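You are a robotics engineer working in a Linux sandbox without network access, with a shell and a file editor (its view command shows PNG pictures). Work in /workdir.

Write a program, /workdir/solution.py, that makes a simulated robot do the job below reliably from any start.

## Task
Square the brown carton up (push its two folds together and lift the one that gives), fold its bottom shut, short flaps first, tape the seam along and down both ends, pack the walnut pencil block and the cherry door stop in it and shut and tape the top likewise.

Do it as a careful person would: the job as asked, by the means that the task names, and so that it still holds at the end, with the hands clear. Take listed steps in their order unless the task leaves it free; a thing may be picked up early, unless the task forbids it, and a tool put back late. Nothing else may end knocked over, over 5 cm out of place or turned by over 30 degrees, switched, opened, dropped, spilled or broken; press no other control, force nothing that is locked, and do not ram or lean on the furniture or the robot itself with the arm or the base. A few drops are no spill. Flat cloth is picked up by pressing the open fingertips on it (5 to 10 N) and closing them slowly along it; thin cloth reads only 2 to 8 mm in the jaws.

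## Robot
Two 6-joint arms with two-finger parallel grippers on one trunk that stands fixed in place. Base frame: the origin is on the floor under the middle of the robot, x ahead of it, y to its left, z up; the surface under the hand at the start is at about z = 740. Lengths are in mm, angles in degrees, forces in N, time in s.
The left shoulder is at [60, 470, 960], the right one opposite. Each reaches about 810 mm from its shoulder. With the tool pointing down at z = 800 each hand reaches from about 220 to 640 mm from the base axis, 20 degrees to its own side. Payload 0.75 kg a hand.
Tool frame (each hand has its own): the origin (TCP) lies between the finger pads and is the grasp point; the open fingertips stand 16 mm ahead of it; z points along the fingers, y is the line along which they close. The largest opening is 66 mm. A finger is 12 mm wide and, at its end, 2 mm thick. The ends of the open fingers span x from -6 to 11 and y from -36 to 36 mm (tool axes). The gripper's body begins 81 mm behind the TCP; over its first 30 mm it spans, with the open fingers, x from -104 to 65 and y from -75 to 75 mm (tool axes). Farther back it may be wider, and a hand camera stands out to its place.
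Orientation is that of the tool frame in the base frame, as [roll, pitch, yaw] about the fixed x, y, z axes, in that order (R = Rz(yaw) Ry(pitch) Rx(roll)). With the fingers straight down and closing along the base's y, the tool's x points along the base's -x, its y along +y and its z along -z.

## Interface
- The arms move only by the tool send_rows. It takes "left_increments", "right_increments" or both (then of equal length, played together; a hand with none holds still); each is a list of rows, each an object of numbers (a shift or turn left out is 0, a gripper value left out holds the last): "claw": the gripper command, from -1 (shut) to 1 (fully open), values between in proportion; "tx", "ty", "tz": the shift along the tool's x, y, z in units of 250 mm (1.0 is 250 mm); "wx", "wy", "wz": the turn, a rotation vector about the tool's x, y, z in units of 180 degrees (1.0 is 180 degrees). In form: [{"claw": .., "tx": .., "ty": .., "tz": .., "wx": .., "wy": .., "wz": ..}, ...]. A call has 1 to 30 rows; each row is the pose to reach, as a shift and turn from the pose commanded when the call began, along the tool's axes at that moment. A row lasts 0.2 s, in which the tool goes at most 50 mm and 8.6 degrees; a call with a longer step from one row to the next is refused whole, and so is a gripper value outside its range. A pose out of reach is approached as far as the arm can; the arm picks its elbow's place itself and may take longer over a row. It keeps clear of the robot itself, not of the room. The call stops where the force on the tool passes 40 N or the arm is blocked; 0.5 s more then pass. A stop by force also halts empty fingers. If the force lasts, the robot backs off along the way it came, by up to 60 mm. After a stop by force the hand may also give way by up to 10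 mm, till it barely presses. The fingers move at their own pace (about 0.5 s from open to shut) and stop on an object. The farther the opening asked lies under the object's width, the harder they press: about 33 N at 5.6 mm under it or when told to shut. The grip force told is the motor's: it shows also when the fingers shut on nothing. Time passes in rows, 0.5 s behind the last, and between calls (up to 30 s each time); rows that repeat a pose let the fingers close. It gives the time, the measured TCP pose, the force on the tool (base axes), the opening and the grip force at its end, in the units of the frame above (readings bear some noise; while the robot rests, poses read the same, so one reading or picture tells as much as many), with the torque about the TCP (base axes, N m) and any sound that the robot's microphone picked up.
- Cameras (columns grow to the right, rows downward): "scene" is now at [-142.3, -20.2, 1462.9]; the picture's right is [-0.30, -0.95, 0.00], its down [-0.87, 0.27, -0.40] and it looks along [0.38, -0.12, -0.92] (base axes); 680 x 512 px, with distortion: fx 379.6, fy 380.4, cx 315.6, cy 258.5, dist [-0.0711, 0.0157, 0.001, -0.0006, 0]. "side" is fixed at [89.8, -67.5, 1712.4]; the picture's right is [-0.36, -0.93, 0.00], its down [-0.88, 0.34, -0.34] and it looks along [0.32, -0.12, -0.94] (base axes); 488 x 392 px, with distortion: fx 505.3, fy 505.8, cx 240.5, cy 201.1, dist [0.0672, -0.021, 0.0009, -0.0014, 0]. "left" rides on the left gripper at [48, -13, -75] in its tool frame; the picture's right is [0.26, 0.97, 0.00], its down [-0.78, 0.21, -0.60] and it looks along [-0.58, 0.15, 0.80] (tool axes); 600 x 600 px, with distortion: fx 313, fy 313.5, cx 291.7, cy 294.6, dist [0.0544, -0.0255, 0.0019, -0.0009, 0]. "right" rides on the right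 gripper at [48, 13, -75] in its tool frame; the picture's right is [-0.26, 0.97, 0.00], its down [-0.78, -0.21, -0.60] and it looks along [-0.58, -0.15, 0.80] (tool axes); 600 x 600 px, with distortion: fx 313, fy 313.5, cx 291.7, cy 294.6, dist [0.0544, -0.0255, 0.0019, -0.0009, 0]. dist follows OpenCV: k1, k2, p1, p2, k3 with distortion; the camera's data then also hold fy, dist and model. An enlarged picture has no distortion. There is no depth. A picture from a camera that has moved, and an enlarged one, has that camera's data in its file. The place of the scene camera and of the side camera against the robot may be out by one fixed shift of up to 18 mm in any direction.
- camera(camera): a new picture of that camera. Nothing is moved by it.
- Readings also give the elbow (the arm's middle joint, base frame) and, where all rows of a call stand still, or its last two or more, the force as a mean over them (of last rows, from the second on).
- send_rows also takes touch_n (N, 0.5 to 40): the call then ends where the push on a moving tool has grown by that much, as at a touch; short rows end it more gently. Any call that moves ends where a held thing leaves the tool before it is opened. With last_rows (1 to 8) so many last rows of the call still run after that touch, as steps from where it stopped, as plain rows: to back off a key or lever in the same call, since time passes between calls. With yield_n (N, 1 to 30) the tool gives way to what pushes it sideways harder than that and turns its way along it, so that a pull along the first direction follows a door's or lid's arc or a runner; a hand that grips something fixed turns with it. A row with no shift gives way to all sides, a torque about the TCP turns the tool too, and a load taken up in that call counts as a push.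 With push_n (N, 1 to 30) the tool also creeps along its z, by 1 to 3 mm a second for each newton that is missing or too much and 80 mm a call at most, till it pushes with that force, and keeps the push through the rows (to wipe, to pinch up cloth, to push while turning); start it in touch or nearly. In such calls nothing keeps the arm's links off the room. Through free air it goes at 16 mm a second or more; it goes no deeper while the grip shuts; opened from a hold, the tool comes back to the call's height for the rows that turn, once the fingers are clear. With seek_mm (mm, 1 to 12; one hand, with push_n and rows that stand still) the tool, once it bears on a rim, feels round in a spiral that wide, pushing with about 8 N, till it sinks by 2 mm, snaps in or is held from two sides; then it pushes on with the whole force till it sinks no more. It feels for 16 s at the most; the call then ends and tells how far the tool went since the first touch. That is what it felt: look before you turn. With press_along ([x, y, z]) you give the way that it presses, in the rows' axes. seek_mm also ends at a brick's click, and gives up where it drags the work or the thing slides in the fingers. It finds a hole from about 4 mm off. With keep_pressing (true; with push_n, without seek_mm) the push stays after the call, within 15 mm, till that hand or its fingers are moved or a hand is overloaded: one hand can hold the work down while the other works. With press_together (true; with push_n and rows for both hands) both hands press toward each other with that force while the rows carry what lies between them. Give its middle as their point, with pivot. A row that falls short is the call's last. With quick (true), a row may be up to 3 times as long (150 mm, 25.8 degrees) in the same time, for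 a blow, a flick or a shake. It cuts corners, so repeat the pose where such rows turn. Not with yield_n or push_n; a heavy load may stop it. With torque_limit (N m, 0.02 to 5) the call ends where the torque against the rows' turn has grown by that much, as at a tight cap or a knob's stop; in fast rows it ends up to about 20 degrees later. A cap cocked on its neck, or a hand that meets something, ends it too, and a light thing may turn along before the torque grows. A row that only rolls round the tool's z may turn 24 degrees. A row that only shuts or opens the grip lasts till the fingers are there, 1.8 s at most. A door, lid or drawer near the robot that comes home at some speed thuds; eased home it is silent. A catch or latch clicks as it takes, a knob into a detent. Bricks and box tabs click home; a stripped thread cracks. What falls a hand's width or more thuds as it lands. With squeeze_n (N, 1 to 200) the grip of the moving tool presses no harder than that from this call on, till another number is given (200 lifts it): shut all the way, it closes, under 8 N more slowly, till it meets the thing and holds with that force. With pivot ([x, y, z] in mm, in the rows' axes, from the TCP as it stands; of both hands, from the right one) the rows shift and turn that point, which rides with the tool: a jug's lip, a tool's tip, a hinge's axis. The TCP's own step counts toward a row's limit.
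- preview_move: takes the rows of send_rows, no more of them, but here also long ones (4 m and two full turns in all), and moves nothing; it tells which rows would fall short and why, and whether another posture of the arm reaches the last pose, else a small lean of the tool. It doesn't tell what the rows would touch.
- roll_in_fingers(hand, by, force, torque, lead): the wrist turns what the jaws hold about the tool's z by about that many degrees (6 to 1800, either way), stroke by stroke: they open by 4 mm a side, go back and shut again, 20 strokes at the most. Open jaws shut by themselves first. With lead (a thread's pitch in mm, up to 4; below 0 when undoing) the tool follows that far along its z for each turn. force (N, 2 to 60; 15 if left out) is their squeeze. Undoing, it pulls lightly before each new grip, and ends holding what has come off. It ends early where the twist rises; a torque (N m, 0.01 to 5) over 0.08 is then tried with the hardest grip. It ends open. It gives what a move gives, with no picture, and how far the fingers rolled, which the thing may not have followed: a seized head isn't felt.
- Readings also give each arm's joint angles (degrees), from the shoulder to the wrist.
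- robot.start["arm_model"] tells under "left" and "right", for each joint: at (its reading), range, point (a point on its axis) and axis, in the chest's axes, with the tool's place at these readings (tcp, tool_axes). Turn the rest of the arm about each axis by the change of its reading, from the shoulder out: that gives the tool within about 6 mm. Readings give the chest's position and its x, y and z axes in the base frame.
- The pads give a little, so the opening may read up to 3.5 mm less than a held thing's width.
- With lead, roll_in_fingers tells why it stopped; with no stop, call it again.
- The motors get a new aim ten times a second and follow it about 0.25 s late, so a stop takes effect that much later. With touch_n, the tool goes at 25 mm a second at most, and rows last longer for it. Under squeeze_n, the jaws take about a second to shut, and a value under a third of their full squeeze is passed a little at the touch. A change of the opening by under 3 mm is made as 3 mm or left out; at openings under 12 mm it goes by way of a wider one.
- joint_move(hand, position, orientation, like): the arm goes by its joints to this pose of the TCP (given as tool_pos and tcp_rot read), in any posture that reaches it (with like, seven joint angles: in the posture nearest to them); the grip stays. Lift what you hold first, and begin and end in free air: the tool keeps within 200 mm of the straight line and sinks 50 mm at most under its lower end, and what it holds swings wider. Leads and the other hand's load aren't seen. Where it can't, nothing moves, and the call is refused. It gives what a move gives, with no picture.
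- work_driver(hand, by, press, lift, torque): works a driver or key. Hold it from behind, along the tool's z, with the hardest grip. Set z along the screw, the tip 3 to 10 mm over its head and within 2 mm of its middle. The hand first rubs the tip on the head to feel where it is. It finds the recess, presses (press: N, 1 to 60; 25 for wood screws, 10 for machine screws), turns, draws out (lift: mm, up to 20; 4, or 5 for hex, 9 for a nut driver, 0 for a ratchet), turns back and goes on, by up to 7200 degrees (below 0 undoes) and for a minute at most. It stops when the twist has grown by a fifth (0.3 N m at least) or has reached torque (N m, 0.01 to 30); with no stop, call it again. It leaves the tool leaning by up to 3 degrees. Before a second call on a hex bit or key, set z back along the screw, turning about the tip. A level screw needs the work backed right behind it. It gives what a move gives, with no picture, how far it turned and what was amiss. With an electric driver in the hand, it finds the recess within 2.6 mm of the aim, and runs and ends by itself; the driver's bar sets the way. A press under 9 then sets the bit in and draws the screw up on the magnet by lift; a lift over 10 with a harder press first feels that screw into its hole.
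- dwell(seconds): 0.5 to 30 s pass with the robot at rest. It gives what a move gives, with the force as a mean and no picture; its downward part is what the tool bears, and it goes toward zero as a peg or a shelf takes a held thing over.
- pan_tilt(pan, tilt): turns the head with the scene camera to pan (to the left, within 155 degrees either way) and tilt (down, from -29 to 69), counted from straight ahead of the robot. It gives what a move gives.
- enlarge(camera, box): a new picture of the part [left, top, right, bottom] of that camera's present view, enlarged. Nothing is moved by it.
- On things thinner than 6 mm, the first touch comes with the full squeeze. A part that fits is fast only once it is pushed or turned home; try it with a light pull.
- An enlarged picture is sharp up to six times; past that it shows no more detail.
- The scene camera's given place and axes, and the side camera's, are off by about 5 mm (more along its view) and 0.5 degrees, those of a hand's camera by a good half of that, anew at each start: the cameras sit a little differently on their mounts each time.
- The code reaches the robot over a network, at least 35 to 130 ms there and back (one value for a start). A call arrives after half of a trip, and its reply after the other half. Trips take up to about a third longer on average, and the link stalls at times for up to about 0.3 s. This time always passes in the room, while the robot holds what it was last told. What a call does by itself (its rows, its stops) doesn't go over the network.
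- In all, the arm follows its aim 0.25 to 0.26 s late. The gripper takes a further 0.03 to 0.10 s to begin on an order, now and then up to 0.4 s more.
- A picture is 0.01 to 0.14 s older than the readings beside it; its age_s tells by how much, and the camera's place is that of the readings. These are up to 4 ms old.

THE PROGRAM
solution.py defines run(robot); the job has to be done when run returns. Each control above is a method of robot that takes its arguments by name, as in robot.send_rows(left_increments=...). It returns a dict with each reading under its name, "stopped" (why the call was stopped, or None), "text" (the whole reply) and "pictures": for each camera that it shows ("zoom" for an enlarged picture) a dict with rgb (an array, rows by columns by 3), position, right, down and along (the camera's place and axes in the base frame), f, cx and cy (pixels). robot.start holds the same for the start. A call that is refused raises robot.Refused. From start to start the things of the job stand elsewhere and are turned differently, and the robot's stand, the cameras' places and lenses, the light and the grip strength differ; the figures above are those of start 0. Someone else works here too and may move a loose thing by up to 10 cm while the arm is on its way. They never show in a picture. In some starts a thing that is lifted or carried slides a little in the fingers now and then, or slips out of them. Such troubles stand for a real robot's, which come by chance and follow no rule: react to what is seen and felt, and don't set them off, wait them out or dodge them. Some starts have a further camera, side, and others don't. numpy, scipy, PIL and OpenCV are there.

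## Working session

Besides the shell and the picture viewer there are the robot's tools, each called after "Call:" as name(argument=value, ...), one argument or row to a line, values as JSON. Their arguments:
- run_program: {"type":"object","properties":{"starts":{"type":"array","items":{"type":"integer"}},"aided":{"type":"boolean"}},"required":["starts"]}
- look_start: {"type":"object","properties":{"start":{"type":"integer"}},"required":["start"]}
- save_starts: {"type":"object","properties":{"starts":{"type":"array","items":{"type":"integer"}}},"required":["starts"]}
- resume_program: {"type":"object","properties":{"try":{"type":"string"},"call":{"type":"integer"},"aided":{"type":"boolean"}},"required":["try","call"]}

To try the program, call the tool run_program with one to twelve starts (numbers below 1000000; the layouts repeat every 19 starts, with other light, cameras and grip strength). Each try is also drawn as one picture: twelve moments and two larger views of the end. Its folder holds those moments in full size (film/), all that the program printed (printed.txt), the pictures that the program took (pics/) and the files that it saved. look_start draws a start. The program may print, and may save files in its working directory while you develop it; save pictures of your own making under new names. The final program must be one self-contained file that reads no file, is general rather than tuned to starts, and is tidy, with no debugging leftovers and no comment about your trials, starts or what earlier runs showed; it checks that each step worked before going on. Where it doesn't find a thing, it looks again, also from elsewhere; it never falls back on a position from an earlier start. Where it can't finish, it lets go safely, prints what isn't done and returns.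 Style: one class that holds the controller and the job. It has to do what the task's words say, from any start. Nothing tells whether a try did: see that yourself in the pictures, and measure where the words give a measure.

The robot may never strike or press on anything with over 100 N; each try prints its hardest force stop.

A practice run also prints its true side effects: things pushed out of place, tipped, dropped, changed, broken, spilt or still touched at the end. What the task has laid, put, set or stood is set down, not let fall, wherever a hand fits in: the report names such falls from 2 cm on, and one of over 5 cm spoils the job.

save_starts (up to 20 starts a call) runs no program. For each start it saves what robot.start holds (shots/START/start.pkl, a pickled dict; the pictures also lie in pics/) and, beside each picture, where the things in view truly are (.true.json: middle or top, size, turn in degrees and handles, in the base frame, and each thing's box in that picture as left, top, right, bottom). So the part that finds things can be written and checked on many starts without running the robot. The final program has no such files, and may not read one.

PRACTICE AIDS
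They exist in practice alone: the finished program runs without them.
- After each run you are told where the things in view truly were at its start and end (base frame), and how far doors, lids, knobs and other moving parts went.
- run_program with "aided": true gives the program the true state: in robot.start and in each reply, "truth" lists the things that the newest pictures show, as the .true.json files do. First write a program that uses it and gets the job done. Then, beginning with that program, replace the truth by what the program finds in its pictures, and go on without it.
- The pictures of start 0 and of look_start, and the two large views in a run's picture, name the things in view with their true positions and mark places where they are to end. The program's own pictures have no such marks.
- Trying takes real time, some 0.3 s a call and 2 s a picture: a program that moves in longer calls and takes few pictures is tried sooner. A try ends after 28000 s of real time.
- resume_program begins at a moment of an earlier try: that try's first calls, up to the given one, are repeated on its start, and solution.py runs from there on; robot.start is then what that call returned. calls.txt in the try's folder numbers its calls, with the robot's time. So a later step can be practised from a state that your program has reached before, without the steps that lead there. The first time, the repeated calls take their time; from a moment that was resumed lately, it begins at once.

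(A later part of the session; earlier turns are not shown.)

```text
....................................................................................................................................................................................................................................................................................................................................................................................................................................................................................................................................................................................................................................................................................................................................................................................................................................................................................................................................................................................................................................................................................................................................................................................................................................................................................................................................................
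!! 541 12_0 the right hand missed its hold pack:1929 pick:1599 grasp:813 [88,90,90,90,?,0,0,0,0]
== end at (99, 0) call 912 t 2044

start 139: the program ran to its end; ended at 2979 s after 1420 calls; force stops 0; side effects: none; picture: runs/097_start139/film.png
truly, at the start (base frame, mm): brown carton middle [383.0, -276.0, 742.0], turned -82.0 degrees; walnut pencil block middle [554.0, -10.0, 759.0], turned -149.0 degrees; brown carton inside top [339.0, -282.0, 818.0], turned -82.0 degrees; cherry door stop middle [387.0, 123.0, 757.0], turned 87.0 degrees; brown carton back wall middle [403.0, -424.0, 751.0], turned to 178.0 degrees (shut 90.0, open 0.0); brown carton back bottom flap middle [315.0, -436.0, 751.0], turned to 0.0 degrees (shut 90.0, open 0.0); brown carton back top flap middle [491.0, -413.0, 751.0], turned to 0.0 degrees (shut 90.0, open 0.0); brown carton front bottom flap middle [295.0, -288.0, 742.0], turned to 0.0 degrees (shut 90.0, open 0.0); brown carton left wall middle [380.0, -246.0, 748.0], turned to 2.0 degrees (shut 90.0, open 0.0); brown carton left bottom flap middle [295.0, -257.0, 748.0], turned to 0.0 degrees (shut 90.0, open 0.0); brown carton front top flap middle [472.0, -264.0, 742.0], turned to 0.0 degrees (shut 90.0, open 0.0); brown carton left top flap middle [464.0, -235.0, 748.0], turned to 0.0 degrees (shut 90.0, open 0.0); red tape gun middle [436.0, -621.0, 769.0], turned 5.0 degrees
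truly, at the end (base frame, mm): brown carton middle [472.0, -148.0, 792.0], turned -93.0 degrees; walnut pencil block middle [393.0, -128.0, 765.0], turned -7.0 degrees; brown carton inside top [395.0, -144.0, 748.0], turned -93.0 degrees; cherry door stop middle [398.0, -172.0, 764.0], turned -4.0 degrees; red tape gun middle [435.0, -614.0, 769.0], turned 11.0 degrees; brown carton right wall middle [390.0, -252.0, 792.0], turned to 89.6 degrees (shut 90.0, open 0.0); blue buffing cloth middle [651.0, 255.0, 758.0], its own corners [[542.0, 226.0, 741.0], [650.0, 252.0, 741.0], [771.0, 322.0, 741.0], [674.0, 191.0, 741.0]], 26% lying open; brown carton right top flap middle [391.0, -213.0, 839.0], turned to 90.0 degrees (shut 90.0, open 0.0); brown carton left wall middle [400.0, -38.0, 792.0], turned to 89.6 degrees (shut 90.0, open 0.0)
truly, parts that move: brown carton back wall turns from 90 (shut) to 0 (open) degrees: 178 at the start, 45 to 178 on the way, 90.4 at the end; brown carton back bottom flap turns from 90 (shut) to 0 (open) degrees: 0 at the start, -14.1 to 90.3 on the way, 90 at the end; brown carton back top flap turns from 90 (shut) to 0 (open) degrees: 0 at the start, -14.2 to 90.3 on the way, 90.3 at the end; brown carton front bottom flap turns from 90 (shut) to 0 (open) degrees: 0 at the start, -2 to 90.3 on the way, 90 at the end; brown carton left wall turns from 90 (shut) to 0 (open) degrees: 2 at the start, 2 to 135 on the way, 89.6 at the end; brown carton left bottom flap turns from 90 (shut) to 0 (open) degrees: 0 at the start, -0.4 to 137.4 on the way, 89.7 at the end; brown carton front top flap turns from 90 (shut) to 0 (open) degrees: 0 at the start, -0.2 to 90.3 on the way, 90.3 at the end; brown carton left top flap turns from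 90 (shut) to 0 (open) degrees: 0 at the start, -0.1 to 132.8 on the way, 90 at the end
89/89 in tool [-2,7,102] [6,-92,-4] pivot 88 across 0 dip 71 roller [387,-397,819]
  1412 see tape gun 0.65 at [436,-617,768] yaw 11 err [1,-3,-1] 0 tilt 0/0
== 17_1 mend_tail call 1412 t 2967 cpu 256
  1413 see carton 0.62 at [393,-147,793] yaw -92 bends [90,90,90,91,90,90,90,90,90] true [90,?,?,?,?,?,?,?,90] err [-2,-2,1] [-2,-1,1]
  1415 tape right True [58,60,57,60,-1,1,0,1]
== 18_0 check_seam call 1416 t 2979 cpu 257
  1417 see carton 0.62 at [393,-147,793] yaw -92 bends [90,90,90,91,90,90,90,90,90] true [90,90,90,90,90,90,90,90,90] err [-2,-2,1] [-2,-1,1]
  1418 tape scene True [51,56,51,56,0,1,-1,0]
  1419 see carton 0.62 at [393,-147,793] yaw -92 bends [90,90,90,91,90,90,90,90,90] true [90,?,?,?,?,?,?,?,90] err [-2,-2,1] [-2,-1,1]
  1420 tape scene True [34,49,33,49,0,1,0,0]



....................................................................................................................................................................................................................................................................................................................................................................................................................................................................................................................................................................................................................................................................................................................................................................................................................................................................................................................................................................................................................................................................................................................................................................................................................................................................................................................................................
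!! 464 8_1 the tape does not go down the end mend_tail:1738 [90,90,90,90,90,0,2,0,0]
!! 545 8_1 the tape does not go down the end mend_tail:1738 [90,90,90,90,90,0,2,0,0]
!! 630 8_1 the tape does not go down the end mend_tail:1738 [90,90,90,90,90,0,2,0,0]
!! 941 12_0 the door stop is no longer where it was pack:1926 hand_over:1838 pick:1596 [90,90,90,90,90,1,1,0,0]
== end at (99, 0) call 1420 t 2979

start 141: the program ran to its end; ended at 1991 s after 893 calls; force stops 0; side effects: none; picture: runs/097_start141/film.png
truly, at the start (base frame, mm): brown carton middle [433.0, -178.0, 742.0], turned -96.0 degrees; walnut pencil block middle [540.0, 187.0, 759.0], turned -60.0 degrees; brown carton inside top [389.0, -173.0, 818.0], turned -96.0 degrees; cherry door stop middle [377.0, 154.0, 757.0], turned -57.0 degrees; brown carton back wall middle [418.0, -327.0, 751.0], turned to 178.0 degrees (shut 90.0, open 0.0); brown carton back top flap middle [506.0, -336.0, 751.0], turned to 0.0 degrees (shut 90.0, open 0.0); brown carton left wall middle [436.0, -148.0, 748.0], turned to 2.0 degrees (shut 90.0, open 0.0); brown carton front top flap middle [521.0, -187.0, 742.0], turned to 0.0 degrees (shut 90.0, open 0.0); brown carton back bottom flap middle [330.0, -318.0, 751.0], turned to 0.0 degrees (shut 90.0, open 0.0); brown carton left top flap middle [521.0, -156.0, 748.0], turned to 0.0 degrees (shut 90.0, open 0.0); brown carton front bottom flap middle [345.0, -169.0, 742.0], turned to 0.0 degrees (shut 90.0, open 0.0); brown carton left bottom flap middle [352.0, -139.0, 748.0], turned to 0.0 degrees (shut 90.0, open 0.0); red tape gun middle [465.0, -511.0, 769.0], turned -3.0 degrees; carton leaflet middle [757.0, -287.0, 873.0],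 turned -84.0 degrees
truly, at the end (base frame, mm): brown carton middle [492.0, -145.0, 792.0], turned -91.0 degrees; walnut pencil block middle [409.0, -88.0, 769.0], turned 176.0 degrees; brown carton inside top [415.0, -143.0, 748.0], turned -91.0 degrees; cherry door stop middle [406.0, -169.0, 763.0], turned -7.0 degrees; red tape gun middle [471.0, -498.0, 769.0], turned 2.0 degrees; blue buffing cloth middle [651.0, 355.0, 758.0], its own corners [[542.0, 326.0, 741.0], [650.0, 352.0, 741.0], [771.0, 422.0, 741.0], [674.0, 291.0, 741.0]], 26% lying open; brown carton right wall middle [413.0, -252.0, 792.0], turned to 88.6 degrees (shut 90.0, open 0.0); brown carton right top flap middle [413.0, -214.0, 839.0], turned to 90.0 degrees (shut 90.0, open 0.0); brown carton left wall middle [417.0, -38.0, 792.0], turned to 88.6 degrees (shut 90.0, open 0.0)
truly, parts that move: brown carton back wall turns from 90 (shut) to 0 (open) degrees: 178 at the start, 45 to 178 on the way, 91.4 at the end; brown carton back top flap turns from 90 (shut) to 0 (open) degrees: 0 at the start, -13.9 to 90.3 on the way, 90.3 at the end; brown carton left wall turns from 90 (shut) to 0 (open) degrees: 2 at the start, 2 to 135 on the way, 88.6 at the end; brown carton front top flap turns from 90 (shut) to 0 (open) degrees: 0 at the start, -0.4 to 90.3 on the way, 90.3 at the end; brown carton back bottom flap turns from 90 (shut) to 0 (open) degrees: 0 at the start, -13.5 to 90.3 on the way, 90 at the end; brown carton left top flap turns from 90 (shut) to 0 (open) degrees: 0 at the start, 0 to 127.9 on the way, 90 at the end; brown carton front bottom flap turns from 90 (shut) to 0 (open) degrees: 0 at the start, -2.3 to 90.3 on the way, 90 at the end; brown carton left bottom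 flap turns from 90 (shut) to 0 (open) degrees: 0 at the start, -0.2 to 135.6 on the way, 89.7 at the end
 -1 dip 12 roller [410,-266,818]
    864 heard: rip, snap, rip
    866 heard: snap
  872 see carton 0.63 at [410,-147,792] yaw -91 bends [88,90,90,90,90,90,90,90,90] true [89,90,90,?,90,90,90,90,90] err [-4,-2,0] [-5,-2,0]
  873 tape scene True [29,48,31,49,-1,1,-1,0]
== 17_0 return_gun call 873 t 1951 cpu 174
  875 held 0.68 at [409,-385,968] yaw 87 err [-2,0,-2] 1 tilt 89/88 in tool [-5,6,106] [6,-91,-4] pivot 88 across -4 dip 71 roller [412,-389,818]
  885 see tape gun 0.65 at [468,-498,768] yaw 2 err [-3,0,-1] 0 tilt 0/0
== 17_1 mend_tail call 885 t 1979 cpu 177
  886 see carton 0.65 at [410,-147,792] yaw -91 bends [88,90,90,90,90,90,90,90,90] true [89,?,?,?,?,?,?,?,90] err [-4,-2,0] [-5,-1,0]
  888 tape right True [58,60,56,59,-2,0,-1,0]
== 18_0 check_seam call 889 t 1990 cpu 177
  890 see carton 0.65 at [410,-147,792] yaw -91 bends [88,90,90,90,90,90,90,90,90] true [89,90,90,90,90,90,90,90,90] err [-4,-2,0] [-5,-1,0]
  891 tape scene True [50,57,52,57,-1,0,-1,0]
  892 see carton 0.65 at [410,-147,792] yaw -91 bends [89,90,90,90,90,90,90,90,90] true [89,?,?,?,?,?,?,?,90] err [-4,-2,0] [-5,-1,0]
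  893 tape scene True [30,48,30,47,0,1,0,0]



....................................................................................................................................................................................................................................................................................................................................................................................................................................................................................................................................................................................................................................................................................................................................................................................................................................................................................................................................................................................................................................................................................................................................................................................................................................................................................................................................................

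== end at (99, 0) call 893 t 1990

start 142: the program ran to its end; ended at 873 s after 402 calls; force stops 0; side effects: order gun is still touched; picture: runs/097_start142/film.png
truly, at the start (base frame, mm): brown carton middle [478.0, -9.0, 742.0], turned -113.0 degrees; walnut pencil block middle [533.0, 277.0, 759.0], turned 61.0 degrees; brown carton inside top [437.0, 9.0, 818.0], turned -113.0 degrees; cherry door stop middle [430.0, 298.0, 757.0], turned -73.0 degrees; brown carton back bottom flap middle [337.0, -112.0, 751.0], turned to 0.0 degrees (shut 90.0, open 0.0); brown carton right bottom flap middle [329.0, -141.0, 744.0], turned to -0.0 degrees (shut 90.0, open 0.0); brown carton back wall middle [419.0, -147.0, 751.0], turned to 178.0 degrees (shut 90.0, open 0.0); brown carton front bottom flap middle [397.0, 26.0, 742.0], turned to 0.0 degrees (shut 90.0, open 0.0); brown carton left bottom flap middle [412.0, 52.0, 748.0], turned to 0.0 degrees (shut 90.0, open 0.0); brown carton back top flap middle [501.0, -182.0, 751.0], turned to 0.0 degrees (shut 90.0, open 0.0); brown carton left wall middle [490.0, 19.0, 748.0], turned to 2.0 degrees (shut 90.0, open 0.0); blue buffing cloth middle [701.0, 455.0, 758.0], its own corners [[592.0, 426.0, 741.0], [700.0, 452.0, 741.0], [821.0, 522.0, 741.0], [724.0, 391.0, 741.0]], 26% lying open; brown carton front top flap middle [560.0, -44.0, 742.0], turned to 0.0 degrees (shut 90.0, open 0.0); brown carton left top flap middle [568.0, -15.0, 748.0], turned to 0.0 degrees (shut 90.0, open 0.0)
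truly, at the end (base frame, mm): brown carton middle [312.0, -140.0, 866.0], turned -94.0 degrees; walnut pencil block middle [533.0, 277.0, 759.0], turned 61.0 degrees; brown carton inside top [389.0, -145.0, 911.0], turned -94.0 degrees; cherry door stop middle [430.0, 298.0, 757.0], turned -73.0 degrees; red tape gun middle [358.0, -393.0, 1044.0], turned 71.0 degrees; brown carton right bottom flap middle [384.0, -215.0, 913.0], turned to 90.0 degrees (shut 90.0, open 0.0); brown carton right wall middle [381.0, -253.0, 866.0], turned to 89.2 degrees (shut 90.0, open 0.0); brown carton front bottom flap middle [350.0, -143.0, 917.0], turned to 90.3 degrees (shut 90.0, open 0.0); brown carton back bottom flap middle [427.0, -150.0, 917.0], turned to 90.3 degrees (shut 90.0, open 0.0); brown carton right top flap middle [381.0, -253.0, 782.0], turned to -0.0 degrees (shut 90.0, open 0.0); brown carton back wall middle [465.0, -152.0, 866.0], turned to 90.8 degrees (shut 90.0, open 0.0); brown carton left wall middle [396.0, -40.0, 866.0], turned to 89.2 degrees (shut 90.0, open 0.0); brown carton left bottom flap middle [393.0, -78.0, 913.0], turned to 90.0 degrees (shut 90.0, open 0.0)
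truly, parts that move: brown carton back bottom flap turns from 90 (shut) to 0 (open) degrees: 0 at the start, -13.3 to 90.3 on the way, 90.3 at the end; brown carton right bottom flap turns from 90 (shut) to 0 (open) degrees: -0 at the start, -0 to 137.2 on the way, 90 at the end; brown carton back wall turns from 90 (shut) to 0 (open) degrees: 178 at the start, 45 to 178 on the way, 90.8 at the end; brown carton front bottom flap turns from 90 (shut) to 0 (open) degrees: 0 at the start, -1.8 to 90.3 on the way, 90.3 at the end; brown carton left bottom flap turns from 90 (shut) to 0 (open) degrees: 0 at the start, -0.2 to 137.4 on the way, 90 at the end; brown carton back top flap turns from 90 (shut) to 0 (open) degrees: 0 at the start, -0.2 to 6.9 on the way, 1.6 at the end; brown carton left wall turns from 90 (shut) to 0 (open) degrees: 2 at the start, 2 to 135 on the way, 89.2 at the end; brown carton front top flap turns from 90 (shut) to 0 (open) degrees: 0 at the start, 0 to 2.6 on the way, 1.8 at the end
k:1687 [89,90,90,90,90,?,?,?,0]
  400 held 0.63 at [357,-395,1040] yaw 67 err [-1,-2,-4] -3 tilt 85/85 in tool [0,7,105] [5,-92,-4] pivot 88 across 0 dip 71 roller [368,-400,891]
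While backing off: the tape gun's place is out of reach
  402 held 0.63 at [355,-395,1042] yaw 69 err [-3,-2,-2] -1 tilt 85/85 in tool [0,7,105] [5,-92,-4] pivot 88 across 0 dip 70 roller [367,-397,893]
While backing off: the tape gun's place is out of reach



....................................................................................................................................................................................................................................................................................................................................................................................................................................................................................................................................................................................................................................................................................................................................................................................................................................................................................................................................................................................................................................................................................................................................................................................................................................................................................................................................................
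!! 351 8_0 the tape gun's place is out of reach return_gun:1698 put_away:1956 put_gun_back:1687 [89,90,90,90,90,?,?,0,0]
!! 360 8_0 the tape gun's place is out of reach return_gun:1698 put_away:1956 put_gun_back:1687 [89,90,90,90,90,?,?,0,0]
!! 369 8_0 the tape gun's place is out of reach return_gun:1698 put_away:1956 put_gun_back:1687 [89,90,90,90,90,?,?,0,0]
!! 378 8_0 the tape gun's place is out of reach return_gun:1698 put_away:1956 put_gun_back:1687 [89,90,90,90,90,?,?,0,0]
!! 387 8_0 the tape gun's place is out of reach return_gun:1698 put_away:1956 put_gun_back:1687 [89,90,90,90,90,?,?,?,0]
!! 396 8_0 the tape gun's place is out of reach return_gun:1698 put_away:1956 put_gun_back:1687 [89,90,90,90,90,?,?,?,0]
== end at (8, 0) call 402 t 870

start 143: the program ran to its end; ended at 2428 s after 1100 calls; force stops 0; side effects: none; picture: runs/097_start143/film.png
truly, at the start (base frame, mm): brown carton middle [396.0, -148.0, 742.0], turned -96.0 degrees; walnut pencil block middle [483.0, 112.0, 759.0], turned 60.0 degrees; brown carton inside top [351.0, -143.0, 818.0], turned -96.0 degrees; cherry door stop middle [347.0, 109.0, 757.0], turned 14.0 degrees; brown carton left wall middle [399.0, -118.0, 748.0], turned to 2.0 degrees (shut 90.0, open 0.0); brown carton left bottom flap middle [314.0, -109.0, 748.0], turned to 0.0 degrees (shut 90.0, open 0.0); brown carton front bottom flap middle [307.0, -139.0, 742.0], turned to 0.0 degrees (shut 90.0, open 0.0); brown carton back wall middle [381.0, -297.0, 751.0], turned to 178.0 degrees (shut 90.0, open 0.0); brown carton left top flap middle [483.0, -126.0, 748.0], turned to 0.0 degrees (shut 90.0, open 0.0); brown carton front top flap middle [484.0, -156.0, 742.0], turned to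 0.0 degrees (shut 90.0, open 0.0); brown carton back bottom flap middle [293.0, -288.0, 751.0], turned to 0.0 degrees (shut 90.0, open 0.0); brown carton back top flap middle [469.0, -306.0, 751.0], turned to 0.0 degrees (shut 90.0, open 0.0); carton leaflet middle [714.0, -190.0, 873.0], turned -99.0 degrees; red tape gun middle [428.0, -499.0, 769.0], turned -1.0 degrees
truly, at the end (base frame, mm): brown carton middle [475.0, -149.0, 792.0], turned -94.0 degrees; walnut pencil block middle [391.0, -124.0, 765.0], turned -5.0 degrees; brown carton inside top [398.0, -144.0, 748.0], turned -94.0 degrees; cherry door stop middle [394.0, -170.0, 763.0], turned -5.0 degrees; red tape gun middle [430.0, -488.0, 769.0], turned 5.0 degrees; blue buffing cloth middle [601.0, 355.0, 758.0], its own corners [[492.0, 326.0, 741.0], [600.0, 352.0, 741.0], [721.0, 422.0, 741.0], [624.0, 291.0, 741.0]], 26% lying open; brown carton right wall middle [391.0, -252.0, 792.0], turned to 88.6 degrees (shut 90.0, open 0.0); brown carton right top flap middle [393.0, -214.0, 839.0], turned to 90.0 degrees (shut 90.0, open 0.0); brown carton left wall middle [405.0, -39.0, 792.0], turned to 88.6 degrees (shut 90.0, open 0.0)
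truly, parts that move: brown carton left wall turns from 90 (shut) to 0 (open) degrees: 2 at the start, 2 to 135 on the way, 88.6 at the end; brown carton left bottom flap turns from 90 (shut) to 0 (open) degrees: 0 at the start, 0 to 137.2 on the way, 89.7 at the end; brown carton front bottom flap turns from 90 (shut) to 0 (open) degrees: 0 at the start, -2.7 to 90.3 on the way, 90 at the end; brown carton back wall turns from 90 (shut) to 0 (open) degrees: 178 at the start, 45 to 178 on the way, 91.4 at the end; brown carton left top flap turns from 90 (shut) to 0 (open) degrees: 0 at the start, 0 to 136.9 on the way, 90 at the end; brown carton front top flap turns from 90 (shut) to 0 (open) degrees: 0 at the start, -0.3 to 90.3 on the way, 90.3 at the end; brown carton back bottom flap turns from 90 (shut) to 0 (open) degrees: 0 at the start, -13.7 to 90.4 on the way, 90 at the end; brown carton back top flap turns from 90 (shut) to 0 (open) degrees: 0 at the start, -13.1 to 90.3 on the way, 90.3 at the end
0,90] err [7,-1,0] [7,-1,0]
  1080 tape scene True [33,51,35,51,0,1,-1,0]
== 17_0 return_gun call 1080 t 2387 cpu 203
  1082 held 0.72 at [396,-388,962] yaw 88 err [11,0,-1] 1 tilt 90/89 in tool [-3,6,112] [6,-91,-4] pivot 89 across -3 dip 71 roller [395,-392,812]
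  1092 see tape gun 0.67 at [439,-490,768] yaw 5 err [9,-2,-1] 0 tilt 0/0
== 17_1 mend_tail call 1092 t 2415 cpu 206
  1093 see carton 0.62 at [405,-146,792] yaw -93 bends [88,90,90,91,90,90,90,90,90] true [89,?,?,?,?,?,?,?,90] err [7,-1,0] [7,-1,0]
  1095 tape right True [58,63,56,62,-2,1,-2,1]
== 18_0 check_seam call 1096 t 2427 cpu 206
  1097 see carton 0.63 at [405,-146,792] yaw -93 bends [88,90,90,91,90,90,90,90,90] true [89,90,90,90,90,90,90,90,90] err [7,-1,0] [7,-1,0]
  1098 tape scene True [52,58,52,58,0,0,-1,1]
  1099 see carton 0.64 at [405,-146,793] yaw -93 bends [88,90,90,91,90,90,90,90,90] true [89,?,?,?,?,?,?,?,90] err [6,-1,1] [7,-1,0]
  1100 tape scene True [34,49,34,50,0,1,-1,0]



....................................................................................................................................................................................................................................................................................................................................................................................................................................................................................................................................................................................................................................................................................................................................................................................................................................................................................................................................................................................................................................................................................................................................................................................................................................................................................................................................................
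!! 616 10_1 the tape does not go down the end mend_tail:1738 [89,90,90,90,90,1,0,0,?]
!! 668 10_1 a move is out of reach mend_tail:1736 tape_half:1781 tear_off:1744 [89,90,90,90,90,1,1,0,0]
== end at (99, 0) call 1100 t 2427
```

```bash
cd /workdir; wc -l src/*.py dev/*.py; ls runs | tail -15; cat dev/b.sh; cat dev/lg.sh
```

```text
   221 src/p1.py
   370 src/p2.py
   334 src/p3.py
   177 src/p4.py
   325 src/p5.py
   365 src/p6.py
   146 src/p7.py
    68 src/p9.py
    19 dev/a1.py
     9 dev/a2.py
     7 dev/a3.py
    13 dev/a4.py
    27 dev/a5.py
    29 dev/a6.py
    20 dev/a7.py
     7 dev/b1.py
    14 dev/b2.py
    15 dev/b3.py
    13 dev/b4.py
    11 dev/b5.py
    21 dev/b6.py
     7 dev/b7.py
     6 dev/c1.py
     8 dev/c2.py
   519 dev/core.py
    62 dev/dr.py
    42 dev/dry.py
     9 dev/ds.py
   130 dev/dv.py
    22 dev/e1.py
    17 dev/e10.py
    54 dev/e11.py
    16 dev/e12.py
    17 dev/e13.py
    29 dev/e14.py
     7 dev/e15.py
     6 dev/e16.py
     4 dev/e17.py
    12 dev/e18.py
     6 dev/e19.py
    22 dev/e2.py
    15 dev/e20.py
     6 dev/e21.py
    26 dev/e22.py
    10 dev/e23.py
    24 dev/e24.py
     9 dev/e25.py
    11 dev/e26.py
    13 dev/e27.py
    11 dev/e28.py
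    16 dev/e29.py
    11 dev/e3.py
     8 dev/e30.py
    15 dev/e31.py
    15 dev/e32.py
    14 dev/e33.py
    19 dev/e34.py
    11 dev/e35.py
    18 dev/e36.py
    12 dev/e37.py
    22 dev/e38.py
    10 dev/e39.py
    11 dev/e4.py
    10 dev/e40.py
    25 dev/e41.py
    32 dev/e42.py
    36 dev/e43.py
     9 dev/e5.py
    26 dev/e6.py
    44 dev/e7.py
    25 dev/e8.py
    30 dev/e9.py
    37 dev/ex1.py
    14 dev/f1.py
    10 dev/f2.py
    10 dev/fitk.py
    24 dev/g1.py
     9 dev/g2.py
    36 dev/gt.py
     6 dev/h1.py
    12 dev/h2.py
     5 dev/h3.py
    19 dev/it.py
    14 dev/lay.py
    13 dev/mont.py
    29 dev/nt.py
    47 dev/pt.py
    19 dev/r1.py
    16 dev/r2.py
    15 dev/r3.py
    23 dev/rect.py
    10 dev/st.py
     4 dev/t1.py
    19 dev/te.py
    21 dev/toolview.py
   107 dev/vis.py
    19 dev/vt.py
    17 dev/x1.py
  4305 total
094_start124
095_start124
096_start124
097_start130
097_start131
097_start133
097_start134
097_start135
097_start136
097_start137
097_start138
097_start139
097_start141
097_start142
097_start143
#!/bin/bash
# b.sh 'python settings' [run/state]
cd /workdir; cat src/p[1-9].py dev/dv.py > solution.py
echo "STATE=None; AT=None; FAILS=9; SPLIT=(); WATCH=(); BOX=[150,110,460,343]; KEEP=1; TRACE=(); PEEK=(); QUIET=(); GUN=0; INSPECT=(); UNTIL=(99,0); $1" >> solution.py
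if [ -n "$2" ]; then echo "STATE='$(base64 -w0 runs/$2.pkl)'" >> solution.py; python3 -c "import pickle;print('call',pickle.load(open('runs/$2.pkl','rb'))['n'])"; fi
python3 -c "import ast;ast.parse(open('/workdir/solution.py').read())"
#!/bin/bash
# lg.sh RUN from to : compact log between call numbers
python3 - "$@" <<'P'
import sys,re
r,a,b=sys.argv[1],int(sys.argv[2]),int(sys.argv[3]); n=0
for l in open('/workdir/runs/%s/printed.txt'%r):
    if l.startswith('....'): break
    m=re.match(r'\s*(?:!! |STOP )?(\d+) ',l) or re.search(r'call (\d+)',l)
    if m: n=int(m[1])
    if a<=n<=b and l.strip(): print(re.sub(r' +',' ',l.rstrip()).replace('see carton','C').replace('bends ','').replace(' at ',' ')[:170])
P
```

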